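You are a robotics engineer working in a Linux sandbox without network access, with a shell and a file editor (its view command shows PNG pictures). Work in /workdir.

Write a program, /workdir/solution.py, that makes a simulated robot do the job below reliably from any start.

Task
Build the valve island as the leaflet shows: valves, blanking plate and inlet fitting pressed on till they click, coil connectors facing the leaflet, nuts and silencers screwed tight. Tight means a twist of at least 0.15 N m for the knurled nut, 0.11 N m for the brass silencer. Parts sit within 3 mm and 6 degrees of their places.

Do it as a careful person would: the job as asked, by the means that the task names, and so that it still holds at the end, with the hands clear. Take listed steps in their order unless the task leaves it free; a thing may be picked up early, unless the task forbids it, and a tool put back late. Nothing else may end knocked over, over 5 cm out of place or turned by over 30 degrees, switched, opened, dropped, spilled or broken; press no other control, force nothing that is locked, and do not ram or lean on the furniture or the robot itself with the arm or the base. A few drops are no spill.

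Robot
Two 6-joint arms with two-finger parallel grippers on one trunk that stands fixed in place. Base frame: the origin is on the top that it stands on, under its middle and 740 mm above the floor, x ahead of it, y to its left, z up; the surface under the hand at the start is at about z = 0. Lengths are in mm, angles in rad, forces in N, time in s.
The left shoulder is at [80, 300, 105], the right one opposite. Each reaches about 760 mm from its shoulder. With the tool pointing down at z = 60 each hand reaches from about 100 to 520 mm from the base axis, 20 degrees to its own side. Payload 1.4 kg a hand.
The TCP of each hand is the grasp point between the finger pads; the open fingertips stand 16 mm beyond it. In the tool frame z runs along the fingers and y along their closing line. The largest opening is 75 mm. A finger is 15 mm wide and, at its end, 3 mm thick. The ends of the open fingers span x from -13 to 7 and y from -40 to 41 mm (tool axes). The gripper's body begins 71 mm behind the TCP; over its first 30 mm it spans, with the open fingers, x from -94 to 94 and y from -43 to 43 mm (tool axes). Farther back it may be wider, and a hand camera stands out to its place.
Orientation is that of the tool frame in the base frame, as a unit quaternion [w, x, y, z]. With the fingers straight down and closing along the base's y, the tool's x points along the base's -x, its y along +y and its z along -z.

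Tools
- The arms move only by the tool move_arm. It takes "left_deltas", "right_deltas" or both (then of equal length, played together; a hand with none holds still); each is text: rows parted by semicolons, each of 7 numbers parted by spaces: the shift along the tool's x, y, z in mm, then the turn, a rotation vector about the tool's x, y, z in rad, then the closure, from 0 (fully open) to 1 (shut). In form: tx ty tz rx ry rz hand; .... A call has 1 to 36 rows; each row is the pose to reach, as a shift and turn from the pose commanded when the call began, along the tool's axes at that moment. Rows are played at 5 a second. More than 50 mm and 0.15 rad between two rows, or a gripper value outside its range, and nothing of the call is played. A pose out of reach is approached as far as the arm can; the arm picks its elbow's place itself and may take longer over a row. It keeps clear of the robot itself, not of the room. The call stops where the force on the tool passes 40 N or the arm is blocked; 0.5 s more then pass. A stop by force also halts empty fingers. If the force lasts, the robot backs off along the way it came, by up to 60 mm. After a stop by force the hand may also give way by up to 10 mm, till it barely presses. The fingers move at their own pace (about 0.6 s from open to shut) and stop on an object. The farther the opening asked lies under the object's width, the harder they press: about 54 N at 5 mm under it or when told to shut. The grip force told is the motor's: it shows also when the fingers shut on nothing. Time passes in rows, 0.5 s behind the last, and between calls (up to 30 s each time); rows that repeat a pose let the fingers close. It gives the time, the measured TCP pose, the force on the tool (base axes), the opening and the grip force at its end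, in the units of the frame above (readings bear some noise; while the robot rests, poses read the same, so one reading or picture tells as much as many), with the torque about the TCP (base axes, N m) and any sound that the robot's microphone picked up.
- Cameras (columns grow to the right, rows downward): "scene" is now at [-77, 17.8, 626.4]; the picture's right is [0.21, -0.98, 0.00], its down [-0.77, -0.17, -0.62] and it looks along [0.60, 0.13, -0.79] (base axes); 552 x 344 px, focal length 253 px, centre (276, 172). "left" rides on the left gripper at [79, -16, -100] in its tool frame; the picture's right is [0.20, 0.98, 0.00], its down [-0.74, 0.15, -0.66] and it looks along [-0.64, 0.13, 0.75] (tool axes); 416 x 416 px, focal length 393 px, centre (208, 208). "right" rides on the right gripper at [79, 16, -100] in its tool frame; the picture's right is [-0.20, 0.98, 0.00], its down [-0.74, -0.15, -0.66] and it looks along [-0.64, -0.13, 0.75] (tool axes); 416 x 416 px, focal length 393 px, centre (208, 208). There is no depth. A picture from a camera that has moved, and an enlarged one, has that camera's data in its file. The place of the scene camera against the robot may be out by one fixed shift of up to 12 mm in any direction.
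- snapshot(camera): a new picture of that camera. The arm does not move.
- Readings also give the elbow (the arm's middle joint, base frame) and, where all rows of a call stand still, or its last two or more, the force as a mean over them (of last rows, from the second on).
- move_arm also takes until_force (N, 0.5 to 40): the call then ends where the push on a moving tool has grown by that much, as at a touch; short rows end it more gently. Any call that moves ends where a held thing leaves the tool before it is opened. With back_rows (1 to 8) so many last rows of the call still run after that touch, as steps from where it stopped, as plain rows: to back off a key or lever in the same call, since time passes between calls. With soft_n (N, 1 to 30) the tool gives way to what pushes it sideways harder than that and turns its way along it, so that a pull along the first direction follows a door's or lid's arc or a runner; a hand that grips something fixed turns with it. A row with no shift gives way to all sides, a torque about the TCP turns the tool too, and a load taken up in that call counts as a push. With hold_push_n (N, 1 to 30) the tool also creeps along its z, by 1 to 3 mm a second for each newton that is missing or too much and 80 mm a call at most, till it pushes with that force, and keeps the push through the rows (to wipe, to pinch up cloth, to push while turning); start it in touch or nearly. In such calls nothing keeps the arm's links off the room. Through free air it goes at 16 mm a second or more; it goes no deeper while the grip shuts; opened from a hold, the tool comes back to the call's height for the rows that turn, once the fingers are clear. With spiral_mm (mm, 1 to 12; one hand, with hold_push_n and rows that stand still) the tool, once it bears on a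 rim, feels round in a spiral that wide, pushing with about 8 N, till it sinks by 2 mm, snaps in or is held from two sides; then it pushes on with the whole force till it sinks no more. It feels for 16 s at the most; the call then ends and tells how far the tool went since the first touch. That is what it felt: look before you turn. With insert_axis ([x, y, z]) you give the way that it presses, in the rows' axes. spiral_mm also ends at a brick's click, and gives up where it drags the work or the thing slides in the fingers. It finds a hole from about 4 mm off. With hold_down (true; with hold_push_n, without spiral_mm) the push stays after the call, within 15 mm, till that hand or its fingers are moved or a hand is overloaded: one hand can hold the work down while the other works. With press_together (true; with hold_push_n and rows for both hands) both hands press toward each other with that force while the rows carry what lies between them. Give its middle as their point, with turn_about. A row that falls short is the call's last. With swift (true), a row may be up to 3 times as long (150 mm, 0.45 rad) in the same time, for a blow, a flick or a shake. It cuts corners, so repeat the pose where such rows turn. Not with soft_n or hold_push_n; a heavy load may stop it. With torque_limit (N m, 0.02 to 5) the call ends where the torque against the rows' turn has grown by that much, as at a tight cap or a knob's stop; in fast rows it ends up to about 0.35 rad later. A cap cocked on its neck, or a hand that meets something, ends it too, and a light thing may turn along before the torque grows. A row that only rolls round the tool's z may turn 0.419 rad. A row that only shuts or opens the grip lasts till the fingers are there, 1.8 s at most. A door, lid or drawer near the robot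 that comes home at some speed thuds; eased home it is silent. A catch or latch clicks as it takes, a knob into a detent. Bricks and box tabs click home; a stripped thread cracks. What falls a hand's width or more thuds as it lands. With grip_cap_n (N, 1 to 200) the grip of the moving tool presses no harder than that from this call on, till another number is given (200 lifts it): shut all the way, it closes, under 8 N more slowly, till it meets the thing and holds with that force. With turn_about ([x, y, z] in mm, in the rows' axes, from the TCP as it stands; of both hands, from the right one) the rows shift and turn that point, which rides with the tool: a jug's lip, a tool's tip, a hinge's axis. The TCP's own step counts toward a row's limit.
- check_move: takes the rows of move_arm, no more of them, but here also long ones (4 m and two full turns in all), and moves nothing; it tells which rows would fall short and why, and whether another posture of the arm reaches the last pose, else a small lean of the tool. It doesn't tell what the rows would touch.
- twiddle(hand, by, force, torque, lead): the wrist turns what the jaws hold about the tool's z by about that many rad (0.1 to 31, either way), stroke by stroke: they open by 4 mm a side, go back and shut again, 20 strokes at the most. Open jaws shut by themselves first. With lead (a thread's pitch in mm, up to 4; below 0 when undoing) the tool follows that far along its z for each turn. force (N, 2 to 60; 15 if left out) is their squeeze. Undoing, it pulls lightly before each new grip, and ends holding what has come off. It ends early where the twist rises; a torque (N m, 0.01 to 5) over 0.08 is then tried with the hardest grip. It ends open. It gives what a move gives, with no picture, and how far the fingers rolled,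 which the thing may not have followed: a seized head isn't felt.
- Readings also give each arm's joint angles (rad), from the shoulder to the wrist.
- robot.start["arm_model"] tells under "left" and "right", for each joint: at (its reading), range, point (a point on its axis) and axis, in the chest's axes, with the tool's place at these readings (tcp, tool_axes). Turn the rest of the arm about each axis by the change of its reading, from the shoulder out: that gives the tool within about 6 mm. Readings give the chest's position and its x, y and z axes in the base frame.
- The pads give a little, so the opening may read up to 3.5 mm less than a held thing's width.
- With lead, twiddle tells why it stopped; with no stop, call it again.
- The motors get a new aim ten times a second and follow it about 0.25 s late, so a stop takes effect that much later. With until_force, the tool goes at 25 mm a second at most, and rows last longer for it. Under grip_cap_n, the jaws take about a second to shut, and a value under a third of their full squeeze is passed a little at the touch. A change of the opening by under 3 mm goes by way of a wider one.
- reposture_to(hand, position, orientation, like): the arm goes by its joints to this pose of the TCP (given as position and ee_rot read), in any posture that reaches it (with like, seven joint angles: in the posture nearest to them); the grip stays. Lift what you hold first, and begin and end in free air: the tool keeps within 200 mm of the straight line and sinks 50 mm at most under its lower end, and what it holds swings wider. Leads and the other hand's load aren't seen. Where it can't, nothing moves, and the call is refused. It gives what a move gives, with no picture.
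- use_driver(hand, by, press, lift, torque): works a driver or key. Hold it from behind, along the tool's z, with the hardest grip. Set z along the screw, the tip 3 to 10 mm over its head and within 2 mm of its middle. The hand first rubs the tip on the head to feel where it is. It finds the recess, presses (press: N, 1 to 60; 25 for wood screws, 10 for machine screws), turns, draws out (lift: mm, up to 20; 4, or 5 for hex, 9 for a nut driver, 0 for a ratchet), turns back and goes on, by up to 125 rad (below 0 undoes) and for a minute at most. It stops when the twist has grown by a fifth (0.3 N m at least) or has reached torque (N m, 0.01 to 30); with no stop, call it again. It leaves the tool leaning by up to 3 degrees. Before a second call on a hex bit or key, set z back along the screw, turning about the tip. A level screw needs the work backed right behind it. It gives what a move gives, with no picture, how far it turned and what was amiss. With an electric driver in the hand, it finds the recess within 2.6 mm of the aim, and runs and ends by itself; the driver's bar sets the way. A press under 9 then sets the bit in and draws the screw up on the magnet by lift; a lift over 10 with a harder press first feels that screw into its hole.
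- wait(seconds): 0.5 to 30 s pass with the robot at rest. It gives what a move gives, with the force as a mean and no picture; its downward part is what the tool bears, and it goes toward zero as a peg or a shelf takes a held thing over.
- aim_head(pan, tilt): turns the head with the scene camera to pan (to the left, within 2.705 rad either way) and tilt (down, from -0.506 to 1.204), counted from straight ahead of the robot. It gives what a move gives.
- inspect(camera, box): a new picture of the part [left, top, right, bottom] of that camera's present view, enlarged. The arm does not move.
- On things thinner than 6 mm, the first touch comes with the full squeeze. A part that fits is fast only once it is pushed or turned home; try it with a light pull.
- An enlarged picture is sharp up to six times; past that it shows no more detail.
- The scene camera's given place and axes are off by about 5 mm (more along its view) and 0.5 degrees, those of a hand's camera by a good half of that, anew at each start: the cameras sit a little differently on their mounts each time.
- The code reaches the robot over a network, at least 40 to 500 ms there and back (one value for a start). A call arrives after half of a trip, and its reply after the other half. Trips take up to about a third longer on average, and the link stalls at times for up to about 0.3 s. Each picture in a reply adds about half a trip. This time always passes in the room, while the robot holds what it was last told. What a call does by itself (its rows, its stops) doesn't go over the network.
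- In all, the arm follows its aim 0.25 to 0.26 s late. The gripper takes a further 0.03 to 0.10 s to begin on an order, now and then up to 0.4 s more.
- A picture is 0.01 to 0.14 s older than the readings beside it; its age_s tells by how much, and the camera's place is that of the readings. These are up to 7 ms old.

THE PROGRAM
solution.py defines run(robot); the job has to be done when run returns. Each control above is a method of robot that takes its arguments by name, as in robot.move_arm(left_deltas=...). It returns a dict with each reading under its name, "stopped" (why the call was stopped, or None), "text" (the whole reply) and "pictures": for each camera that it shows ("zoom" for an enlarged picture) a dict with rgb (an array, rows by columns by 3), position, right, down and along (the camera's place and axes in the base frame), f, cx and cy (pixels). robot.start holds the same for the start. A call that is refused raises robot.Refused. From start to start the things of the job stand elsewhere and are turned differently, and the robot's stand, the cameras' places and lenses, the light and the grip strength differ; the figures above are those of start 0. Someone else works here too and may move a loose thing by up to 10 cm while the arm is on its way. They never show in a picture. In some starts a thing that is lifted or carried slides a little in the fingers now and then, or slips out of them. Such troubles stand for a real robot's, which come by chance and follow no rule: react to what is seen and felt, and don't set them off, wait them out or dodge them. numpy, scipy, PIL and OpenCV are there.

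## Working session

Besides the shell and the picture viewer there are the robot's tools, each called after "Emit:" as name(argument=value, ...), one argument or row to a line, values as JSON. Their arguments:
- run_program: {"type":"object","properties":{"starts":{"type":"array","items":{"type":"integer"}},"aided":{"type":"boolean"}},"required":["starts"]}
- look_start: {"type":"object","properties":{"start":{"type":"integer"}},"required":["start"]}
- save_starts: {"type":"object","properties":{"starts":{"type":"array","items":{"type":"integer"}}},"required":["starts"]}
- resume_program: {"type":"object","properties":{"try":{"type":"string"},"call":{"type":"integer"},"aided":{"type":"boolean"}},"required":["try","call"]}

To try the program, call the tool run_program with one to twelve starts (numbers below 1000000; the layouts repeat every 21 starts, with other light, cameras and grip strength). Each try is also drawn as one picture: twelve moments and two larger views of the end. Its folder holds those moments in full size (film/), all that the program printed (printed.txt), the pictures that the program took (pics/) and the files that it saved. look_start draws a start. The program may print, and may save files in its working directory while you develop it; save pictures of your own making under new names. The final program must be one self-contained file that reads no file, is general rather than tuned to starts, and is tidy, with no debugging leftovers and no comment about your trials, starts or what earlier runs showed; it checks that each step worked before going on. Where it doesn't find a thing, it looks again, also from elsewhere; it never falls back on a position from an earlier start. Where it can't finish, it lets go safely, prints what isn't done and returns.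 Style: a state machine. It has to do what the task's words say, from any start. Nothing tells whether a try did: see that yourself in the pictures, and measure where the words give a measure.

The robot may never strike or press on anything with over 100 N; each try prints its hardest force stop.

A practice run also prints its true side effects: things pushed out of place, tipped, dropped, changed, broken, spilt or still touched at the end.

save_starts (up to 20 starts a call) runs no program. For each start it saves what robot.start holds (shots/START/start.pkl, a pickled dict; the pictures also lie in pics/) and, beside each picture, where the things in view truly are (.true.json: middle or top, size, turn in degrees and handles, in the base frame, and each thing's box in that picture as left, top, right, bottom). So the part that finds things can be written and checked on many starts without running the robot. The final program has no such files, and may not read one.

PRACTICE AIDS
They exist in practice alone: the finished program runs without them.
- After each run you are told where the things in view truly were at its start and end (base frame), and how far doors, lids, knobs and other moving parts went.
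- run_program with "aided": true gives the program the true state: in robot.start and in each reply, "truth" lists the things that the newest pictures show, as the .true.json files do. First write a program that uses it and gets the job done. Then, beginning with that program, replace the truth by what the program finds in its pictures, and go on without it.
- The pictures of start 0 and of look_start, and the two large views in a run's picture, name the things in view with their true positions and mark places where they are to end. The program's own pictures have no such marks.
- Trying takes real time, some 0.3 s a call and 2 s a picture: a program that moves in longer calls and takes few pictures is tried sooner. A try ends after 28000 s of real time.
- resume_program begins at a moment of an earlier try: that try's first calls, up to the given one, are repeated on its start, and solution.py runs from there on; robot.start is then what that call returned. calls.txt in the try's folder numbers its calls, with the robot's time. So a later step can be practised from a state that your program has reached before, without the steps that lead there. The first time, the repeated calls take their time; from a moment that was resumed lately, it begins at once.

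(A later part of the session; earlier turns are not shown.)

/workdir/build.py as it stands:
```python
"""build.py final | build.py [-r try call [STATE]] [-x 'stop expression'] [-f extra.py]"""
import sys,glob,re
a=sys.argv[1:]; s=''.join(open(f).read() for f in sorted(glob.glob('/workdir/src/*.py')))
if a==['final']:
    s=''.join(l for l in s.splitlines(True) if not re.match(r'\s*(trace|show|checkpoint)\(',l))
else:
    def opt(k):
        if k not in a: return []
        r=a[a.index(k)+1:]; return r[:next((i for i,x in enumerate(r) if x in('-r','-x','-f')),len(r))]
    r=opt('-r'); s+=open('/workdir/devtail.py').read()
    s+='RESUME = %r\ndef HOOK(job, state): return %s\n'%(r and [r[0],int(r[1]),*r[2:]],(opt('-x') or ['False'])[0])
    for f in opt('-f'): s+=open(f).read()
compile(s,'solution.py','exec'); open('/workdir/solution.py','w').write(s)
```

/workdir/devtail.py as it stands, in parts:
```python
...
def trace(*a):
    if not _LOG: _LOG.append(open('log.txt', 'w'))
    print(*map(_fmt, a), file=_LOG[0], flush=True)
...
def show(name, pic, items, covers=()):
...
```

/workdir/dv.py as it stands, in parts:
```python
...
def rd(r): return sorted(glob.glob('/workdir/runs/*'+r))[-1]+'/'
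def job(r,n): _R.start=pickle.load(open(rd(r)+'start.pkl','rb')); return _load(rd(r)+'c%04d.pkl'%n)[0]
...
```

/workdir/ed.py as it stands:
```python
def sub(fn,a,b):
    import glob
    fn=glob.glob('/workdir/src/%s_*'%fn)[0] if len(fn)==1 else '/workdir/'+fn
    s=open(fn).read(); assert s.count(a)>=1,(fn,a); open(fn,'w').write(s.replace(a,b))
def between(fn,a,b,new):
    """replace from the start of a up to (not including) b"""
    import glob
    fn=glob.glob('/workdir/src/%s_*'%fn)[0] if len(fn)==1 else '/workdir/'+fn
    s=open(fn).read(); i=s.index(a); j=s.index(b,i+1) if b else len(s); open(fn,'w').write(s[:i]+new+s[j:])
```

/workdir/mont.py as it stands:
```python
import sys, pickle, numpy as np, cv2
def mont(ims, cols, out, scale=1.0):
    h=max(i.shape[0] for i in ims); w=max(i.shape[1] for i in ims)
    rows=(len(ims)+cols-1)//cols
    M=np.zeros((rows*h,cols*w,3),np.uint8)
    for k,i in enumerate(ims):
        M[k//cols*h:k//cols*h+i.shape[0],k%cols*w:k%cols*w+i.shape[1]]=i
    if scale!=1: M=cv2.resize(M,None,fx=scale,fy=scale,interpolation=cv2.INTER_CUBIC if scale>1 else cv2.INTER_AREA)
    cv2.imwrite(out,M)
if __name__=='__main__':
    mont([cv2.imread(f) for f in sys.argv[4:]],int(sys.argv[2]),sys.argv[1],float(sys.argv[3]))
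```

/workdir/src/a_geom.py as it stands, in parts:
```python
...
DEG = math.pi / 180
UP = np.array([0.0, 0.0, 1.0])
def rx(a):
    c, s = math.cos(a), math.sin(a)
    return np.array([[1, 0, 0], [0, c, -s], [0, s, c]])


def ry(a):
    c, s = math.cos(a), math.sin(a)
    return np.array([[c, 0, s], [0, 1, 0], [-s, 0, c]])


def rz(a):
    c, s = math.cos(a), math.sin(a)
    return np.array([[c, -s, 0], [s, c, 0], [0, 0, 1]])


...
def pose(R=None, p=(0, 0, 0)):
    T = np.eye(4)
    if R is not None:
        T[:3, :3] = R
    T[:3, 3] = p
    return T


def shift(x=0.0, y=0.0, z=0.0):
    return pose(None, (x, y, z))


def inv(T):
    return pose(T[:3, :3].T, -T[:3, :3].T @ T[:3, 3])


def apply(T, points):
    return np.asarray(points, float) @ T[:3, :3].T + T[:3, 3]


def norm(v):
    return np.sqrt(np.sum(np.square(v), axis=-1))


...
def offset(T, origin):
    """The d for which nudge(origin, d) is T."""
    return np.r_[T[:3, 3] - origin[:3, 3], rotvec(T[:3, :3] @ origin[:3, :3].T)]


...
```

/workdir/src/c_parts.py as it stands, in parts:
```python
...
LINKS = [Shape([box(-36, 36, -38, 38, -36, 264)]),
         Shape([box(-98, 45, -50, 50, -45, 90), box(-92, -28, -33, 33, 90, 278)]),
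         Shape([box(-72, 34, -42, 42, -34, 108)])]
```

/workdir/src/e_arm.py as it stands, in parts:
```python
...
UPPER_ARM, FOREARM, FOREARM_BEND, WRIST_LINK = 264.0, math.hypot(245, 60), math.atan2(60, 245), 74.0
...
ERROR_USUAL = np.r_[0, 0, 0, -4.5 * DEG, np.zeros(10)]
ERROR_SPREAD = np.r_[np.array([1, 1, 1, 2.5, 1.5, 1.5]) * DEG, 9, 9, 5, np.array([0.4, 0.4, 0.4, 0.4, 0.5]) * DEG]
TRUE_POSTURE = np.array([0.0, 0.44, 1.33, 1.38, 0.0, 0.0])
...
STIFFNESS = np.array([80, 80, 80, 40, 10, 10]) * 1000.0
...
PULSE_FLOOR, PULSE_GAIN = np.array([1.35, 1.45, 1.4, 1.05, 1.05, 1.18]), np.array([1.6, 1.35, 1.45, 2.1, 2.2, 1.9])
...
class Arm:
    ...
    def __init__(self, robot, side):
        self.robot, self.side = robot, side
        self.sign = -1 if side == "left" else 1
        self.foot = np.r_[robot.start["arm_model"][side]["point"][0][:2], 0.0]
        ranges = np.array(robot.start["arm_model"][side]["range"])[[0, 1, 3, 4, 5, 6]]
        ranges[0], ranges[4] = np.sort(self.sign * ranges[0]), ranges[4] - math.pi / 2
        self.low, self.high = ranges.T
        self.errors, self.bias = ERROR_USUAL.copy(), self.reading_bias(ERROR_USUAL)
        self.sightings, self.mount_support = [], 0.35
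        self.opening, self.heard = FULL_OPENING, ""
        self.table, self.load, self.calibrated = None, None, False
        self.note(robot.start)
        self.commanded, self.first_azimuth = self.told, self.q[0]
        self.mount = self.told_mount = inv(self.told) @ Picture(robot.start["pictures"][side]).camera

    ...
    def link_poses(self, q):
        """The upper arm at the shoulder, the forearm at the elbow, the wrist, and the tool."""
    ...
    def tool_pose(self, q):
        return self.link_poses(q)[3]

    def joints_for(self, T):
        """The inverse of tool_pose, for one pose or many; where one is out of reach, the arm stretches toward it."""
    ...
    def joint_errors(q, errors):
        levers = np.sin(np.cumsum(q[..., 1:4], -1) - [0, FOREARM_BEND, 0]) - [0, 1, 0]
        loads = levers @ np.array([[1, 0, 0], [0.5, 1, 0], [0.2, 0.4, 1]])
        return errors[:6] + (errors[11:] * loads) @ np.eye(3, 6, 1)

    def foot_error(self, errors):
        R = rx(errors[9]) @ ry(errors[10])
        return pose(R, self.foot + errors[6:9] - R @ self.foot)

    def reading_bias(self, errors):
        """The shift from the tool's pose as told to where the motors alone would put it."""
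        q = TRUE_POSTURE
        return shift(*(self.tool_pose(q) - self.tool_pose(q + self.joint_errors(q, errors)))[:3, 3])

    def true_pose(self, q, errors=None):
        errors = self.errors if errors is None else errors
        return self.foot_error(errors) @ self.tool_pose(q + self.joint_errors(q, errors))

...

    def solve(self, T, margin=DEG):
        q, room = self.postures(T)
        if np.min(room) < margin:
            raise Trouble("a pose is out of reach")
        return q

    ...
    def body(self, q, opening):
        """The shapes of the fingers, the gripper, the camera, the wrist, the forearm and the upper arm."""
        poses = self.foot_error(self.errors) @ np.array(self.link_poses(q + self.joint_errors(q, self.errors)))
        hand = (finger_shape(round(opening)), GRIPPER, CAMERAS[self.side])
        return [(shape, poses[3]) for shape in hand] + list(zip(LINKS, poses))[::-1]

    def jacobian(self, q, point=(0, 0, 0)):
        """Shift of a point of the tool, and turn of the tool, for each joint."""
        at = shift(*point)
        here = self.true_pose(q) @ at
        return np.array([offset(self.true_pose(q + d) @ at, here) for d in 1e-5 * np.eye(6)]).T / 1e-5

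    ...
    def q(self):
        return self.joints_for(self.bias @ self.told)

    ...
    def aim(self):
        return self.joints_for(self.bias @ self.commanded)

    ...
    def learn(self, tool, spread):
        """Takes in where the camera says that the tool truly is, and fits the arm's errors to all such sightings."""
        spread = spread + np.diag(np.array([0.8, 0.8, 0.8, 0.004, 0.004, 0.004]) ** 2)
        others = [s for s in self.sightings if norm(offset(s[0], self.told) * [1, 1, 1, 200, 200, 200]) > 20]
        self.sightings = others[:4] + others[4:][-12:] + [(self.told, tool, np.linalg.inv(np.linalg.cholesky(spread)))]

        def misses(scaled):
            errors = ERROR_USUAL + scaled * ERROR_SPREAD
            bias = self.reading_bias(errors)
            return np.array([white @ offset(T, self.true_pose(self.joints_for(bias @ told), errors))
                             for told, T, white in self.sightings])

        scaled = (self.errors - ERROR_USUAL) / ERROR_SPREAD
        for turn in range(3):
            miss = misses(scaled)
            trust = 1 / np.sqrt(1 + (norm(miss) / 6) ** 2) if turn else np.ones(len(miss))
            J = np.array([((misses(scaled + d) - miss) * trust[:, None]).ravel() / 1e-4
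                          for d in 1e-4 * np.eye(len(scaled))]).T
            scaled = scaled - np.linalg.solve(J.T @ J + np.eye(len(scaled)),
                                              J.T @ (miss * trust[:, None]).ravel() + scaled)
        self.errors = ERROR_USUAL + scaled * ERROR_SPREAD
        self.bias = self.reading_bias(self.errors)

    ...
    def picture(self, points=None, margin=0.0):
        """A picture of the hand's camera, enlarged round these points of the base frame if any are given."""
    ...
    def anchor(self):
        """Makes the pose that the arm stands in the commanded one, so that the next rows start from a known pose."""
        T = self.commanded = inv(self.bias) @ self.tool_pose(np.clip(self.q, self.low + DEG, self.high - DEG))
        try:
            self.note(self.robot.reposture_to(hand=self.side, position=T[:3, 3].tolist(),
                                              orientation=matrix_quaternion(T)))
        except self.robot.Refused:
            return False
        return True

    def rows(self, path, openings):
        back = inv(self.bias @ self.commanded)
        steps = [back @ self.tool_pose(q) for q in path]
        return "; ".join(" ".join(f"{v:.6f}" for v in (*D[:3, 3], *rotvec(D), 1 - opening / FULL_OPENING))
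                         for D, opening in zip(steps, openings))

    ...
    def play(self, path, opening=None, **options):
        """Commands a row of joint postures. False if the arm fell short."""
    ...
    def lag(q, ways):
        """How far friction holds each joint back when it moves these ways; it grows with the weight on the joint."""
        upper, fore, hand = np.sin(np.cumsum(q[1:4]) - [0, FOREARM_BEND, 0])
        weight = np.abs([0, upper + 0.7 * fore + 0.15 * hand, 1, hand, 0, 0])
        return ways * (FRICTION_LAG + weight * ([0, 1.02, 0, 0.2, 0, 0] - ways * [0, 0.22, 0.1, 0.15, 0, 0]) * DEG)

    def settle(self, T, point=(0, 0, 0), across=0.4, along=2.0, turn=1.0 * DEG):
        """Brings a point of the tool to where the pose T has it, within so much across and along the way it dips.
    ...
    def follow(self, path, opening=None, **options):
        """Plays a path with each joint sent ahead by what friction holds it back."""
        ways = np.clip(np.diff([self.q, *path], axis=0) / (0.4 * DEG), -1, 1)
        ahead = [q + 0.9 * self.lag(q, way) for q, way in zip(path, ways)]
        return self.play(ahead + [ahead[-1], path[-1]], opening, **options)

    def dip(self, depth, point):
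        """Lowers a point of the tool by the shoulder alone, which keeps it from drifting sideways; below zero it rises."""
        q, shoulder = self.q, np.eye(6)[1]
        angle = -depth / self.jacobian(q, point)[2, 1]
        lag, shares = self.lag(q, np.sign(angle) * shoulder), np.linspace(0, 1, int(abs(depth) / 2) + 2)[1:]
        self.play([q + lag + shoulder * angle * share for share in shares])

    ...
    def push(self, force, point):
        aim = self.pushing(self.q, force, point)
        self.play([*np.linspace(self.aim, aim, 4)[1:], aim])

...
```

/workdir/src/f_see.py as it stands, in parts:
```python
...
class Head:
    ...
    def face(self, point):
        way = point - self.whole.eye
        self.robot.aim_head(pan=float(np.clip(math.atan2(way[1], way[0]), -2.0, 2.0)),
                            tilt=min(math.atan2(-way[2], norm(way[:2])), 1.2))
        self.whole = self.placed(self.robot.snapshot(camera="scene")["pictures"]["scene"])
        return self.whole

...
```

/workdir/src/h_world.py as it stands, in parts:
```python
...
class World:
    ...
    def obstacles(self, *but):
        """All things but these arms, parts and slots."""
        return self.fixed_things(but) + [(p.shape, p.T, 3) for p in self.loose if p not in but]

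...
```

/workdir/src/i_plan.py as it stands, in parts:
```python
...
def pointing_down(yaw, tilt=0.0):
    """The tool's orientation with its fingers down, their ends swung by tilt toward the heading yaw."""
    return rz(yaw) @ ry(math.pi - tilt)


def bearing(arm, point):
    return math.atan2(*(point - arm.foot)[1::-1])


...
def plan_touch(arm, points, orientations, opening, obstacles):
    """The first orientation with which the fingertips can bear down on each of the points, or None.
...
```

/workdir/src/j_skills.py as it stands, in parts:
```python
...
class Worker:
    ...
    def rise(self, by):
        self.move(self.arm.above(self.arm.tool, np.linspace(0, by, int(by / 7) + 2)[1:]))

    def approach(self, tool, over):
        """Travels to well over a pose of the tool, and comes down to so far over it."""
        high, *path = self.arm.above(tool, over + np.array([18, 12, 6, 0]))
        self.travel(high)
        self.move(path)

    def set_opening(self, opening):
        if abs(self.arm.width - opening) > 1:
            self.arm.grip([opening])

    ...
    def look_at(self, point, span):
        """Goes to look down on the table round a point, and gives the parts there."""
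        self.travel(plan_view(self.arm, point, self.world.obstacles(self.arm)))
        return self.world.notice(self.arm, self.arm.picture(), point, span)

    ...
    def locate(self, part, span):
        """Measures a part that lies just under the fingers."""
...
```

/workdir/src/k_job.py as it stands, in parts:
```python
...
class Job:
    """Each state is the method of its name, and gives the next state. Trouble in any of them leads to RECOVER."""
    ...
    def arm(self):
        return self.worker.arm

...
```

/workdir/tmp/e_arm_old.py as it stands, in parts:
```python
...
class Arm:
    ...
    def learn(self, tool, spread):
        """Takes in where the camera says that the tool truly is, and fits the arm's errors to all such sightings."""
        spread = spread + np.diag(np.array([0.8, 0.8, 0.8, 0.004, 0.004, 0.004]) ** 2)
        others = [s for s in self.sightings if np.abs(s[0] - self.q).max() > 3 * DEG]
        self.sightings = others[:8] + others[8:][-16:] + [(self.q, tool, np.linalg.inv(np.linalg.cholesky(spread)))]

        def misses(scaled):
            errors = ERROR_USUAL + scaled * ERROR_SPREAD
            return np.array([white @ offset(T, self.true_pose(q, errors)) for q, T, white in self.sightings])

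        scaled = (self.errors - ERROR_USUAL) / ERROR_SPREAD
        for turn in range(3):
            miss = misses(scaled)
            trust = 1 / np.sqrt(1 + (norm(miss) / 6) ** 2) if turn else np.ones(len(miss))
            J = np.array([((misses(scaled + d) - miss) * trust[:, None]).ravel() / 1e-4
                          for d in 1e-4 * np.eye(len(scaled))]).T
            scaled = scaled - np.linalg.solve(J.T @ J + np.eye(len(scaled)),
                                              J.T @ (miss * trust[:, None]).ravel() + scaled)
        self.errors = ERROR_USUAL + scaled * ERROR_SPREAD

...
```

```bash
cd /workdir; sed -n '/^== 35 /,$p' runs/031_start12/log.txt | cut -c1-200; sed -n '/^== 182 t307/,$p' runs/031_start2/log.txt | cut -c1-200; cat > t18.py <<'E'
from dv import *
for r,n in (('031_start12',42),('031_start12',46),('031_start2',185),('030_start9',160),('031_start0',134)):
    j=job(r,n); A=j.arm
    print(r,n,'q',A.q/DEG,'told-IK',A.joints_for(A.told)/DEG,'hi',A.high/DEG,'lo',A.low/DEG,A.bias[:3,3])
E
python3 t18.py; sed -n '184,185p' runs/031_start2/calls.txt | cut -c1-600;  bash lg 031_start6 30 175 | grep -v "^island\|^load\|CHOOSE\|^settled\|^sight 0.9\|^finger"
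```

```text
== 35 t28 CALIBRATE 
finger fit 0.42
fingers [0.2 -0.4 1.7 -0.0 0.0 0.0]
finger fit 0.61
fingers [0.5 -0.2 3.2 -0.0 0.0 0.0]
   #40 move_arm 19 t 34.10 F (-2.10 0.40 -0.30) M (0.04 -0.02 0.00) w 75.10 0.10 (319.10 132.30 134.70)
sight 0.97 349 [-0.2 -4.9 -0.7 -1.3 -1.7 -2.1]
   #42 move_arm 13 t 36.40 F (-2.30 0.40 -1.20) M (-0.01 0.03 -0.02) w 75.10 0.10 (433.90 226.40 129.70)
  !42 left hand out of reach, approached as far as the arm can: row 7 (row 7: joint 4 at its end (1 is at the shoulder); short by 12.0 mm and 0.035 rad)
TROUBLE the left arm fell short
== 42 t36 RECOVER 
   #43 reposture_to 1 t 37.10 F (-0.30 0.80 -0.50) M (-0.02 -0.02 -0.04) w 75.10 0.00 (433.40 227.00 129.30)
== 43 t37 CALIBRATE 
   #44 move_arm 10 t 39.80 F (-0.20 0.40 -0.10) M (0.00 0.00 0.00) w 75.10 0.10 (308.70 145.30 130.10)
sight 0.98 413 [0.6 0.5 0.1 0.3 0.1 0.1]
   #46 move_arm 13 t 42.40 F (-1.30 0.50 0.70) M (0.00 0.01 0.02) w 75.10 0.00 (462.50 263.20 131.20)
  !46 left hand out of reach, approached as far as the arm can: row 9 (row 9: joint 4 at its end (1 is at the shoulder); short by 38.0 mm and 0.087 rad)
TROUBLE the left arm fell short
== 46 t42 RECOVER 
   #47 reposture_to 1 t 43.20 F (0.60 -0.40 0.50) M (0.00 0.01 0.04) w 75.10 0.10 (462.40 263.40 131.10)
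== 47 t43 CALIBRATE 
   #48 move_arm 12 t 46.30 F (0.60 -0.60 0.40) M (0.00 0.00 0.00) w 75.10 0.30 (310.60 143.00 129.60)
sight 0.96 405 [-0.3 0.0 0.1 -0.0 -0.0 -0.1]
   #50 move_arm 13 t 48.90 F (-0.50 -0.20 0.20) M (0.00 0.00 0.00) w 75.10 0.00 (465.10 263.80 131.70)
  !50 left hand out of reach, approached as far as the arm can: row 9 (row 9: joint 4 at its end (1 is at the shoulder); short by 37.0 mm and 0.087 rad)
TROUBLE the left arm fell short
== 50 t48 RECOVER 
stopped by hook
== 182 t307 CHOOSE fitting
== 182 t307 FETCH fitting
fetch right fitting tilt 9.98 width 17.50 35.50 9.00 True
   #183 move_arm 1 t 309.60 F (0.10 -0.80 -0.70) M (-0.01 -0.03 -0.04) w 35.00 0.10 (458.90 -90.00 104.20)
   #184 move_arm 16 t 314.00 F (-0.60 -1.10 -0.70) M (-0.05 0.01 0.05) w 35.00 0.20 (499.40 -74.10 73.40)
   #185 move_arm 5 t 315.20 F (-2.80 -1.90 -2.20) M (0.00 -0.06 0.03) w 35.00 0.10 (499.60 -73.40 73.40)
  !185 right hand out of reach, approached as far as the arm can: row 1 (row 1: joint 4 at its end (1 is at the shoulder); short by 8.0 mm and 0.035 rad)
TROUBLE the right arm fell short
== 185 t315 RECOVER fitting
stopped by hook
031_start12 42 q [-11.48  28.78  67.03  83.85  -0.04  -1.27] told-IK [-11.05  36.5   55.12  88.04  -0.04  -0.84] hi [148. 118. 175.  88.  88. 118.] lo [-173.  -88.    2.  -88.  -88. -118.] [-26.82   2.24   1.05]
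031_start12 46 q [-5.08 31.55 61.89 82.77 -0.01 -2.21] told-IK [-4.99 39.71 48.94 87.56 -0.01 -2.13] hi [148. 118. 175.  88.  88. 118.] lo [-173.  -88.    2.  -88.  -88. -118.] [-25.8    1.66   1.25]
031_start2 185 q [ 19.27  49.05  48.26  83.09 -11.51  96.91] told-IK [ 18.43  56.04  36.48  88.06 -11.5   96.05] hi [173. 118. 175.  88.  88. 118.] lo [-148.  -88.    2.  -88.  -88. -118.] [-17.51   1.47   4.66]
030_start9 160 q [  55.47   -5.5   116.26   72.76   -3.14 -115.1 ] told-IK [  53.49   -4.13  115.61   72.14   -3.01 -117.08] hi [173. 118. 175.  88.  88. 118.] lo [-148.  -88.    2.  -88.  -88. -118.] [-10.18   0.18   2.63]
031_start0 134 q [ 30.57  71.09  30.14  22.63   2.59 -83.64] told-IK [ 30.17  79.87  13.76  30.22   2.25 -83.87] hi [148. 118. 175.  88.  88. 118.] lo [-173.  -88.    2.  -88.  -88. -118.] [-7.71  0.31  5.86]
184 314.0 s move_arm
185 315.2 s move_arm
== 33 t31 CALIBRATE 
errors [-1.1 -0.0 -0.3 -3.7 -0.8 0.1] [-5.9 3.9 -0.7] [-0.1 -0.3 0.0 0.0 0.2]
== 52 t61 SEARCH 
hemmed in nut
== 146 t196 EXAMINE fitting
examine nut ((0.30 [-5.2 -8.1 -11.2 -42.5 82.5 -42.2]))
hemmed in nut
== 148 t208 FETCH nut on the coil on the yellow valve
fetch left nut tilt 0.00 width 22 27.00 2.10 False
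locate 1.00 [0.6 -0.1 0.2 -0.0 -0.0 2.3]
at grip [-0.7 0.3 -0.3 -0.1 0.5 0.0]
== 166 t238 SET_DOWN nut on the coil on the yellow valve
set down [-1.0 -2.3 2.1 -0.3 0.2 -0.0]
== 173 t252 EXAMINE nut on the coil on the yellow valve
examine nut ((0.50 [-0.9 -1.3 -0.0 0.4 -0.1 42.8]))
== 175 t256 EXAMINE fitting
examine fitting ((0.47 [-0.0 0.0 0.0 0.0 -0.0 0.7]))
== 177 t262 FETCH fitting
fetch left fitting tilt 30.04 width 17.50 35.50 9.00 True
locate 0.62 [1.7 0.1 2.6 0.1 -0.2 -1.5]
at grip [0.2 -0.8 0.4 -0.6 0.2 0.7]
== 188 t281 INSERT fitting
sight 0.87 402 [-1.1 0.3 -1.1 0.4 0.1 0.3]
dipped 1.61 [0.5 -0.4 11.3 -0.2 -0.2 0.0]
dipped 5.15
== 213 t315 SEAT fitting
down [0.6 0.2 0.5 -0.0 -0.4 -130.0] 
  !216 heard: snap
pushed [0.8 1.4 -0.7 -0.1 -0.2 -129.8] heard: snap
== 219 t326 VERIFY fitting
seated 0.78 [0.3 0.0 0.2 -1.5 0.2 23.6]
== 221 t326 SEARCH plate
TROUBLE no plate is to be found
== 311 t451 RECOVER plate
== 313 t454 SEARCH plate
== 397 t567 EXAMINE plate
== 398 t572 CALIBRATE plate
errors [-1.2 0.3 -0.0 -4.1 -0.4 4.4] [-19.6 3.3 -3.1] [-0.3 -0.3 0.3 0.2 0.3]
== 418 t603 EXAMINE plate
examine plate ()
TROUBLE the plate is not where it was
== 420 t610 RECOVER plate
== 421 t612 SEARCH plate
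== 501 t714 EXAMINE plate
examine plate ()
TROUBLE the plate is not where it was
== 504 t721 RECOVER plate
stopped by hook
```

```bash
cd /workdir; cat > t18.py <<'E'
from dv import *
for s in (0,9,12,2):
    r='029_start%d'%s; D=pickle.load(open(rd(r)+'sys.pkl','rb')); A=job(r,int(sorted(glob.glob(rd(r)+'c0*'))[-1][-8:-4])).arm
    out=[]
    for bx in (10,5,2,0,-2,-5,-10,-18,-26):
        B=shift(bx)@inv(A.bias); f=lambda q:A.joints_for(B@A.tool_pose(q)); res=[]
        for rr,kind,q,a,path,q1,ok in D:
            if rr<450 or not ok: continue
            q0=f(q); k=f(path[-2])-q0; m=f(q1)-q0; lag=np.abs(A.lag(q0,np.sign(k)))
            pred=np.sign(k)*(((np.abs(k)-lag*PULSE_FLOOR)/PULSE_GAIN) if kind=='P' else np.abs(k)-lag).clip(0)
            res.append((m-pred)/DEG)
        out.append('%d:%s'%(bx,np.sqrt(np.mean(np.square(res),0))[1:4]))
    print(s,*out)
E
python3 t18.py
```

```text
0 10:[0.19 0.41 0.22] 5:[0.18 0.4  0.21] 2:[0.18 0.4  0.21] 0:[0.18 0.4  0.21] -2:[0.18 0.4  0.21] -5:[0.18 0.4  0.21] -10:[0.18 0.39 0.21] -18:[0.18 0.39 0.21] -26:[0.18 0.39 0.21]
9 10:[0.16 0.23 0.2 ] 5:[0.15 0.22 0.19] 2:[0.15 0.22 0.19] 0:[0.15 0.22 0.19] -2:[0.14 0.22 0.19] -5:[0.14 0.21 0.19] -10:[0.14 0.21 0.19] -18:[0.14 0.22 0.19] -26:[0.14 0.22 0.19]
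12 10:[0.13 0.32 0.17] 5:[0.13 0.31 0.17] 2:[0.13 0.3  0.17] 0:[0.13 0.3  0.17] -2:[0.13 0.29 0.17] -5:[0.12 0.29 0.17] -10:[0.12 0.28 0.16] -18:[0.12 0.27 0.16] -26:[0.13 0.26 0.16]
2 10:[0.16 0.26 0.2 ] 5:[0.15 0.25 0.19] 2:[0.15 0.24 0.19] 0:[0.14 0.24 0.19] -2:[0.14 0.24 0.19] -5:[0.14 0.23 0.19] -10:[0.13 0.22 0.19] -18:[0.13 0.21 0.19] -26:[0.12 0.21 0.19]
```

```bash
cd /workdir; cat > t18.py <<'E'
from dv import *
from scipy.optimize import least_squares
for r in ('031_start6','031_start2','031_start13','031_start5','028_start9'):
    S={}
    for f in sorted(glob.glob(rd(r)+'c0*')):
        A=job(r,int(f[-8:-4])).world.arms[0]
        for s in A.sightings: S[s[0].tobytes()]=s
    S=list(S.values())
    for model in (1,2,3):
        def res(x):
            e=ERROR_USUAL+x*ERROR_SPREAD; b=A.reading_bias(e); out=[]
            for told,T,W in S:
                if model==1: P=A.true_pose(A.joints_for(b@told),e)
                elif model==2: P=b@A.true_pose(A.joints_for(told),e)
                else:
                    q=A.joints_for(told); P=shift(*rz(q[0])@b[:3,3])@A.true_pose(q,e)
                out.append(W@offset(T,P))
            return np.r_[np.ravel(out),x]
        o=least_squares(res,np.zeros(14)); e=ERROR_USUAL+o.x*ERROR_SPREAD
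        print(r,len(S),model,'%.1f'%(2*o.cost),e[:6]/DEG,e[6:9],e[9:]/DEG)
E
python3 t18.py; grep -l "009" t*.py; ls runs/009*
```

```text
031_start6 5 1 19.0 [-0.95 -0.04  0.08 -4.03 -0.78  0.23] [-5.92  4.44 -0.92] [-0.06 -0.37  0.    0.18  0.43]
031_start6 5 2 18.8 [-0.89 -0.   -0.   -4.08 -0.82  0.3 ] [-6.27  5.09 -0.44] [-0.04 -0.25 -0.09  0.22  0.41]
031_start6 5 3 236.2 [ 0.05  0.58 -1.67 -3.03 -0.79  1.26] [-8.62  7.41 -0.27] [-0.11 -0.11 -0.28  0.44  1.2 ]
031_start2 4 1 11.4 [ 0.22  0.28  0.1  -4.25  1.09  0.44] [-3.96 -6.81 -1.33] [-0.13 -0.44 -0.03  0.    0.03]
031_start2 4 2 11.2 [ 0.21  0.35  0.11 -4.42  0.97  0.42] [-4.1  -6.86 -1.  ] [-0.19 -0.38 -0.03  0.    0.04]
031_start2 4 3 85.4 [-3.91  0.41  0.34 -4.66  0.91 -3.66] [-5.4   0.71 -1.46] [-0.14 -0.43 -0.02  0.05  0.23]
031_start13 6 1 27.6 [-0.02  0.03  0.23  3.44  2.55 -0.51] [-3.55 -5.18  0.65] [ 0.1  -0.14  0.16 -0.03  0.24]
031_start13 6 2 26.5 [-0.    0.1   0.11  3.41  2.55 -0.49] [-3.56 -5.57  0.95] [ 0.05 -0.07  0.14 -0.03  0.21]
031_start13 6 3 152.4 [0.82 0.19 0.44 2.94 2.26 0.23] [-0.53 -9.25  1.2 ] [-0.23 -0.04  0.28 -0.15  0.22]
031_start5 9 1 27.7 [-0.21  0.71  0.25 -2.01 -0.54 -1.01] [ 0.19 -4.14 -2.79] [-0.08 -0.61 -0.12  0.05  0.51]
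031_start5 9 2 27.7 [-0.2   0.73  0.21 -2.01 -0.56 -1.  ] [ 0.17 -4.11 -2.67] [-0.1  -0.59 -0.13  0.06  0.51]
031_start5 9 3 58.5 [-1.23  0.35  0.47 -1.79 -0.57 -2.02] [-0.31 -1.4  -2.91] [-0.03 -0.62 -0.1   0.03  0.35]
028_start9 5 1 29.7 [ 0.74  0.38  0.02 -2.32  0.59 -5.05] [-5.37  4.41 -2.68] [ 0.14 -0.63 -0.08  0.04  0.27]
028_start9 5 2 29.5 [ 0.74  0.39 -0.05 -2.32  0.55 -5.04] [-5.47  4.25 -2.52] [ 0.11 -0.59 -0.09  0.04  0.27]
028_start9 5 3 82.9 [-1.1  -0.62 -1.53  0.11  0.91 -6.93] [-6.49  6.39 -1.01] [ 0.43 -0.34 -0.09  0.   -0.1 ]
t5.py
t6.py
runs/009_start12:
calls.txt
film
film.png
g.pkl
log.txt
pics
printed.txt
rec.pkl
solution.py

runs/009_start2:
calls.txt
film
film.png
g.pkl
log.txt
pics
printed.txt
rec.pkl
solution.py

runs/009_start23:
calls.txt
film
film.png
g.pkl
log.txt
pics
printed.txt
rec.pkl
solution.py

runs/009_start33:
calls.txt
film
film.png
g.pkl
log.txt
pics
printed.txt
rec.pkl
solution.py
```

```bash
cd /workdir; python3 - <<'E'
import json,glob,numpy as np
for L in range(20):
    for f in glob.glob('shots/%d/pics/*scene*.true.json'%L)+glob.glob('shots/%d/*scene*.true.json'%L):
        d=json.load(open(f)); d=d if isinstance(d,list) else d.get('things',d)
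        print(L,[(t['centre'][:2],[int(np.hypot(t['centre'][0]-60,t['centre'][1]-y)) for y in (300,-300)]) for t in d if 'plate' in t['name']], [(t['name'],t['centre'][:2]) for t in d if np.hypot(*t['centre'][:2])<150 or (t['centre'][0]<140 and abs(t['centre'][1])<420)])
E
grep -h "check_move" -A1 runs/*/log.txt | head -5 | cut -c1-400
```

```text
0 [([710.0, 627.0], [727, 1132])] []
1 [([563.0, 289.0], [503, 774])] []
2 [([179.0, 193.0], [160, 507])] []
3 [([153.0, -23.0], [336, 292])] []
4 [([168.0, -18.0], [335, 301])] [('red valve', [114.0, 66.0])]
5 [([132.0, 114.0], [199, 420])] [('blanking plate', [132.0, 114.0])]
6 [([416.0, 717.0], [548, 1077])] [('solenoid coil', [69.0, -83.0]), ('solenoid coil', [111.0, 23.0])]
7 [([500.0, 187.0], [454, 656])] [('knurled nut', [50.0, 79.0])]
8 [([629.0, 554.0], [623, 1026])] [('solenoid coil', [88.0, 78.0])]
9 [([290.0, 183.0], [258, 534])] [('blue valve', [45.0, -81.0]), ('yellow valve', [-46.0, 107.0])]
10 [([86.0, 120.0], [181, 420])] [('yellow valve', [116.0, 12.0]), ('blanking plate', [86.0, 120.0])]
11 [([522.0, 410.0], [474, 847])] [('solenoid coil', [107.0, -98.0]), ('knurled nut', [84.0, 108.0])]
12 [([538.0, 460.0], [504, 897])] [('knurled nut', [120.0, -30.0])]
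13 [([105.0, -13.0], [316, 290])] [('blue valve', [23.0, 116.0]), ('blanking plate', [105.0, -13.0])]
14 [([760.0, 584.0], [755, 1127])] [('solenoid coil', [102.0, 121.0])]
15 [([129.0, -87.0], [393, 223])] [('blanking plate', [129.0, -87.0])]
16 [([643.0, 531.0], [627, 1015])] [('solenoid coil', [47.0, -126.0]), ('solenoid coil', [43.0, 132.0]), ('solenoid coil', [125.0, 4.0]), ('knurled nut', [-17.0, 331.0])]
17 [([11.0, 108.0], [198, 410])] [('yellow valve', [126.0, 77.0]), ('brass silencer', [80.0, -42.0]), ('blanking plate', [11.0, 108.0])]
18 [([66.0, 155.0], [145, 455])] [('blanking plate', [66.0, 155.0])]
19 [([150.0, 163.0], [163, 471])] [('green valve', [134.0, -153.0]), ('yellow valve', [78.0, 100.0])]
```

```bash
cd /workdir; cat > tmp/e.py <<'E'
from ed import *
between('e','    def foot_error','    def true_pose','''    def foot_error(self, errors):
        """The shift and tilt of the whole arm; they take in that its readings are right in one posture."""
        R, q = rx(errors[9]) @ ry(errors[10]), TRUE_POSTURE
        bias = (self.tool_pose(q) - self.tool_pose(q + self.joint_errors(q, errors)))[:3, 3]
        return pose(R, self.foot + errors[6:9] + bias - R @ self.foot)

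''')
between('e','    def true_pose','    def solve','''    def true_pose(self, q):
        return self.stand @ self.tool_pose(q + self.joint_errors(q, self.errors))

    def postures(self, T):
        """The joints that truly bring the tool to one pose or many, and the least room that they have to their ends."""
        true = self.joints_for(inv(self.stand) @ T)
        q = true - self.joint_errors(true - self.errors[:6], self.errors)
        to_ends = np.minimum(np.minimum(q, true + DEG) - self.low, self.high - np.maximum(q, true - DEG))
        to_straight = np.minimum(true, q)[..., 2] - FOREARM_BEND
        return q, np.minimum(to_ends.min(-1), to_straight / 4 - DEG)

''')
sub('e','self.errors, self.bias = ERROR_USUAL.copy(), self.reading_bias(ERROR_USUAL)','self.errors, self.stand = ERROR_USUAL.copy(), self.foot_error(ERROR_USUAL)')
sub('e','poses = self.foot_error(self.errors) @','poses = self.stand @')
sub('e','self.joints_for(self.bias @ self.told)','self.joints_for(self.told)')
sub('e','self.joints_for(self.bias @ self.commanded)','self.joints_for(self.commanded)')
sub('e','inv(self.bias) @ ','')
sub('e','inv(self.bias @ self.commanded)','inv(self.commanded)')
sub('e','self.bias = self.reading_bias(self.errors)','self.stand = self.foot_error(self.errors)')
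sub('e','''            bias = self.reading_bias(errors)
            return np.array([white @ offset(T, self.true_pose(self.joints_for(bias @ told), errors))
                             for told, T, white in self.sightings])
''','''            stand = self.foot_error(errors)
            return np.array([white @ offset(T, stand @ self.tool_pose(q + self.joint_errors(q, errors)))
                             for q, T, white in self.sightings])
''')
sub('e','if norm(offset(s[0], self.told) * [1, 1, 1, 200, 200, 200]) > 20]','if norm(s[0] - self.q) > 8 * DEG]')
sub('e','[(self.told, tool, np','[(self.q, tool, np')
E
PYTHONPATH=. python3 tmp/e.py; grep -n bias src/*; cat > x_fric.py <<'E'
def _truth(job,name):
    job.arm.picture(); return [(t['centre'],t['yaw'],t['tilt']) for t in _S['truth'] if name in t['name']]
def _fric(job):
    W,w,A=job.world,job.worker,job.arm; part=[p for p in W.loose if p.kind=='plate'][0]
    w.set_opening(0)
    for tilt,roll,N in ((30,0,3),(30,0,10),(60,90,3),(60,90,10),(60,90,18)):
      for attempt in range(3):
        others=W.obstacles(part,*W.arms)
        top=apply(part.T,[0,0,16]); b=bearing(A,top); u=rz(b)[:,0]*(1 if norm(top-A.foot)<480 else -1)
        touch=plan_touch(A,(top,),[pointing_down(b,tilt*DEG)@rz(s*roll*DEG) for s in (1,-1)],0,others)
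        if not touch: trace('no touch'); break
        tool,c=touch; w.approach(tool,15); before=part.middle
        try: w.locate(part,25)
        except Trouble:
            w.rise(60); W.loose.remove(part); part=[p for p in w.look_at(top,130) if p.kind=='plate'][0]; continue
        tool=shift(*(part.middle-before))@tool
        A.settle(shift(z=8)@tool,c,1.5,3,3*DEG); t0=_truth(job,'plate'); A.dip(10,c); A.push(N,c); T0=A.tool; q0=A.q; a0=A.aim; J=A.jacobian(q0,c)
        for f in np.arange(.3,3,.15):
            A.play([a0+u@J[:3]*f*(N+2)/STIFFNESS]*3); d=(apply(A.tool,c)-apply(T0,c))@rz(b)
            trace('DRAG',tilt,N,A.force@rz(b),d)
            if norm(d)>9: break
        A.push(0,c); w.rise(20); trace('TRUTH',t0,_truth(job,'plate')); break
def _stretch(job):
    A=job.world.arms[0]; D=[]
    q=np.array([25,66,13.76+4,10,0,0])*DEG; A.follow([np.r_[A.q[0],q[1:]],q])
    p=job.head.face(A.link_poses(A.q)[1][:3,3]); p=job.head.picture(np.array([T[:3,3] for T in A.link_poses(A.q)]),60)
    show('stretch',p,list(zip(LINKS,A.link_poses(A.q))))
    for s in ([0,0,3,0],[0,0,-3,0])*2+([0,-5,10,-5],[0,5,-10,5])*2+([0,-1,0,0],[0,1,0,0])*2+([1,0,0,0],[-1,0,0,0]):
        q0=A.q; A.follow([q0+np.r_[s,0,0]*DEG]); trace('STEP',s,(A.q-q0)/DEG,A.q/DEG)
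def _limits(job):
    A=job.world.arms[0]; O=job.world.arms[1]; rng=np.random.default_rng(1); D=[]
    while len(D)<330:
        aim=[np.zeros(3),np.zeros(3),O.foot,A.foot][len(D)%4]; u=rz(rng.uniform(-4,4))[:,0]; z=rng.uniform(10,110)
        R=pointing_down(rng.uniform(-4,4),rng.uniform(-30,50)*DEG)
        Ts=np.array([pose(R,aim+u*d+z*UP) for d in np.arange(260,20,-10)]); Q,room=A.postures(Ts); n=int(np.cumprod(room>DEG).sum())
        if n<14: continue
        path=[*np.linspace(A.aim,Q[0],10)[1:-1],*Q[:n]]
        try: t=job.robot.check_move(**{A.side+'_deltas':A.rows(path,[44]*len(path))})['text']
        except job.robot.Refused as e: t=str(e)
        D.append((np.array(path),t))
    pickle.dump((D,A.side,O.q),open('lim.pkl','wb'))
_rl=Job.read_leaflet
def _which(job):
    M=job.world.M[:3,3]; trace('M',M)
    if norm(M[:2]-[417,219])<15: return _stretch(job)
    if job.arm.side=='right': return _limits(job)
    return _rl(job)
Job.read_leaflet=_which; Job.choose=Job.search=_fric
E
python3 build.py -f x_fric.py
```

```text
src/e_arm.py:91:        bias = (self.tool_pose(q) - self.tool_pose(q + self.joint_errors(q, errors)))[:3, 3]
src/e_arm.py:92:        return pose(R, self.foot + errors[6:9] + bias - R @ self.foot)
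```

Emit:
run_program(
  starts=[12,13,7,11],
  aided=true,
)

```text
start 12: the program ran to its end; ended at 37 s after 28 calls; force stops 0; side effects: none; picture: runs/033_start12/film.png
truly, at the start (base frame, mm): solenoid coil middle [189.0, 86.0, 14.0], turned -86.0 degrees; solenoid coil middle [243.0, 239.0, 14.0], turned 96.0 degrees; solenoid coil middle [351.0, 70.0, 14.0], turned -71.0 degrees; solenoid coil middle [365.0, -156.0, 14.0], turned 155.0 degrees; blue valve middle [379.0, 493.0, 33.0], turned 15.0 degrees; knurled nut middle [120.0, -30.0, 8.0], turned -1.0 degrees; red valve middle [332.0, 321.0, 33.0], turned -131.0 degrees; knurled nut middle [479.0, 166.0, 8.0], turned -68.0 degrees; green valve middle [651.0, 332.0, 33.0], turned -19.0 degrees; knurled nut middle [155.0, -70.0, 8.0], turned 25.0 degrees; yellow valve middle [780.0, 536.0, 33.0], turned 60.0 degrees; knurled nut middle [252.0, 28.0, 8.0], turned -178.0 degrees; brass silencer middle [699.0, 397.0, 22.0], turned -70.0 degrees; brass silencer middle [303.0, -30.0, 22.0], turned -172.0 degrees; blue inlet fitting middle [472.0, 387.0, 20.0], turned 91.0 degrees; blanking plate middle [538.0, 460.0, 8.0], turned 92.0 degrees
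truly, at the end (base frame, mm): solenoid coil middle [189.0, 86.0, 14.0], turned -86.0 degrees; solenoid coil middle [243.0, 239.0, 14.0], turned 96.0 degrees; solenoid coil middle [351.0, 70.0, 14.0], turned -71.0 degrees; solenoid coil middle [365.0, -156.0, 14.0], turned 155.0 degrees; blue valve middle [379.0, 493.0, 33.0], turned 15.0 degrees; red valve middle [332.0, 321.0, 33.0], turned -131.0 degrees; knurled nut middle [479.0, 166.0, 8.0], turned -68.0 degrees; green valve middle [651.0, 332.0, 33.0], turned -19.0 degrees; yellow valve middle [780.0, 536.0, 33.0], turned 60.0 degrees; knurled nut middle [252.0, 28.0, 8.0], turned -178.0 degrees; brass silencer middle [699.0, 397.0, 22.0], turned -70.0 degrees; brass silencer middle [303.0, -30.0, 22.0], turned -172.0 degrees; blue inlet fitting middle [472.0, 387.0, 20.0], turned 91.0 degrees; blanking plate middle [538.0, 460.0, 8.0], turned 92.0 degrees

start 13: the program ran to its end; ended at 75 s after 338 calls; force stops 0; side effects: none; picture: runs/033_start13/film.png
truly, at the start (base frame, mm): solenoid coil middle [498.0, -264.0, 14.0], turned -61.0 degrees; solenoid coil middle [397.0, -351.0, 14.0], turned -119.0 degrees; solenoid coil middle [597.0, -327.0, 14.0], turned -74.0 degrees; solenoid coil middle [689.0, -364.0, 14.0], turned 125.0 degrees; blue valve middle [23.0, 116.0, 33.0], turned 179.0 degrees; knurled nut middle [261.0, 59.0, 8.0], turned -132.0 degrees; red valve middle [237.0, -343.0, 33.0], turned 112.0 degrees; green valve middle [333.0, -115.0, 33.0], turned -124.0 degrees; yellow valve middle [229.0, 135.0, 33.0], turned -105.0 degrees; knurled nut middle [222.0, -252.0, 8.0], turned 104.0 degrees; brass silencer middle [310.0, 98.0, 22.0], turned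 18.0 degrees; brass silencer middle [425.0, -66.0, 22.0], turned -41.0 degrees; blue inlet fitting middle [278.0, -226.0, 20.0], turned -179.0 degrees; blanking plate middle [105.0, -13.0, 8.0], turned 116.0 degrees; leaflet middle [562.0, 44.0, 133.0], turned -42.0 degrees
truly, at the end (base frame, mm): solenoid coil middle [498.0, -264.0, 14.0], turned -61.0 degrees; solenoid coil middle [397.0, -351.0, 14.0], turned -119.0 degrees; solenoid coil middle [597.0, -327.0, 14.0], turned -74.0 degrees; solenoid coil middle [689.0, -364.0, 14.0], turned 125.0 degrees; blue valve middle [23.0, 116.0, 33.0], turned 179.0 degrees; knurled nut middle [261.0, 59.0, 8.0], turned -132.0 degrees; red valve middle [237.0, -343.0, 33.0], turned 112.0 degrees; green valve middle [333.0, -115.0, 33.0], turned -124.0 degrees; knurled nut middle [344.0, -424.0, 8.0], turned -85.0 degrees; yellow valve middle [229.0, 135.0, 33.0], turned -105.0 degrees; knurled nut middle [222.0, -252.0, 8.0], turned 104.0 degrees; brass silencer middle [310.0, 98.0, 22.0], turned 18.0 degrees; brass silencer middle [425.0, -66.0, 22.0], turned -41.0 degrees; blue inlet fitting middle [278.0, -226.0, 20.0], turned -179.0 degrees; blanking plate middle [105.0, -13.0, 8.0], turned 116.0 degrees; leaflet middle [562.0, 44.0, 133.0], turned -42.0 degrees

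start 7: the program ran to its end; ended at 99 s after 77 calls; force stops 0; side effects: none; picture: runs/033_start7/film.png
truly, at the start (base frame, mm): solenoid coil middle [318.0, -108.0, 14.0], turned 29.0 degrees; solenoid coil middle [152.0, -40.0, 14.0], turned -36.0 degrees; solenoid coil middle [238.0, 131.0, 14.0], turned -19.0 degrees; solenoid coil middle [403.0, 42.0, 14.0], turned 168.0 degrees; blue valve middle [496.0, 367.0, 33.0], turned 50.0 degrees; knurled nut middle [246.0, 225.0, 8.0], turned 4.0 degrees; red valve middle [362.0, 277.0, 33.0], turned 86.0 degrees; knurled nut middle [205.0, -163.0, 8.0], turned -70.0 degrees; green valve middle [695.0, 479.0, 33.0], turned -116.0 degrees; knurled nut middle [391.0, -39.0, 8.0], turned -70.0 degrees; yellow valve middle [651.0, 408.0, 33.0], turned 141.0 degrees; knurled nut middle [50.0, 79.0, 8.0], turned -4.0 degrees; brass silencer middle [630.0, 194.0, 22.0], turned 122.0 degrees; brass silencer middle [443.0, 148.0, 22.0], turned 47.0 degrees; blue inlet fitting middle [288.0, 354.0, 20.0], turned 30.0 degrees; blanking plate middle [500.0, 187.0, 8.0], turned -52.0 degrees
truly, at the end (base frame, mm): solenoid coil middle [318.0, -108.0, 14.0], turned 29.0 degrees; solenoid coil middle [152.0, -40.0, 14.0], turned -36.0 degrees; solenoid coil middle [403.0, 42.0, 14.0], turned 168.0 degrees; red valve middle [362.0, 277.0, 33.0], turned 86.0 degrees; knurled nut middle [205.0, -163.0, 8.0], turned -70.0 degrees; yellow valve middle [651.0, 408.0, 33.0], turned 141.0 degrees; brass silencer middle [630.0, 194.0, 22.0], turned 122.0 degrees; brass silencer middle [443.0, 148.0, 22.0], turned 47.0 degrees; blanking plate middle [504.0, 188.0, 8.0], turned -50.0 degrees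; leaflet middle [591.0, -106.0, 133.0], turned -141.0 degrees
e.name.lower())()
  File "solution.py", line 2324, in _fric
    w.rise(60); W.loose.remove(part); part=[p for p in w.look_at(top,130) if p.kind=='plate'][0]; continue
                                           ~~~~~~~~~~~~~~~~~~~~~~~~~~~~~~~~~~~~~~~~~~~~~~~~~~^^^
IndexError: list index out of range

start 11: the program ran to its end; ended at 197 s after 148 calls; force stops 0; side effects: none; picture: runs/033_start11/film.png
truly, at the start (base frame, mm): solenoid coil middle [338.0, 95.0, 14.0], turned 17.0 degrees; solenoid coil middle [155.0, 30.0, 14.0], turned -82.0 degrees; solenoid coil middle [107.0, -98.0, 14.0], turned 6.0 degrees; solenoid coil middle [408.0, -61.0, 14.0], turned 119.0 degrees; blue valve middle [352.0, 374.0, 33.0], turned -96.0 degrees; knurled nut middle [548.0, 292.0, 8.0], turned 18.0 degrees; red valve middle [809.0, 417.0, 33.0], turned -173.0 degrees; knurled nut middle [174.0, 303.0, 8.0], turned 81.0 degrees; green valve middle [687.0, 653.0, 33.0], turned -52.0 degrees; knurled nut middle [84.0, 108.0, 8.0], turned -33.0 degrees; yellow valve middle [683.0, 391.0, 33.0], turned 118.0 degrees; knurled nut middle [159.0, -40.0, 8.0], turned -125.0 degrees; brass silencer middle [573.0, 474.0, 22.0], turned 108.0 degrees; brass silencer middle [420.0, 152.0, 9.0], turned -64.0 degrees; blue inlet fitting middle [252.0, 265.0, 20.0], turned -173.0 degrees; blanking plate middle [522.0, 410.0, 8.0], turned 56.0 degrees
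truly, at the end (base frame, mm): solenoid coil middle [338.0, 95.0, 14.0], turned 17.0 degrees; solenoid coil middle [155.0, 30.0, 14.0], turned -82.0 degrees; solenoid coil middle [107.0, -98.0, 14.0], turned 6.0 degrees; solenoid coil middle [408.0, -61.0, 14.0], turned 119.0 degrees; green valve middle [687.0, 653.0, 33.0], turned -52.0 degrees; knurled nut middle [84.0, 108.0, 8.0], turned -33.0 degrees; knurled nut middle [159.0, -40.0, 8.0], turned -125.0 degrees; brass silencer middle [573.0, 474.0, 22.0], turned 108.0 degrees; blanking plate middle [524.0, 411.0, 8.0], turned 56.0 degrees; leaflet middle [656.0, 90.0, 133.0], turned -131.0 degrees
```

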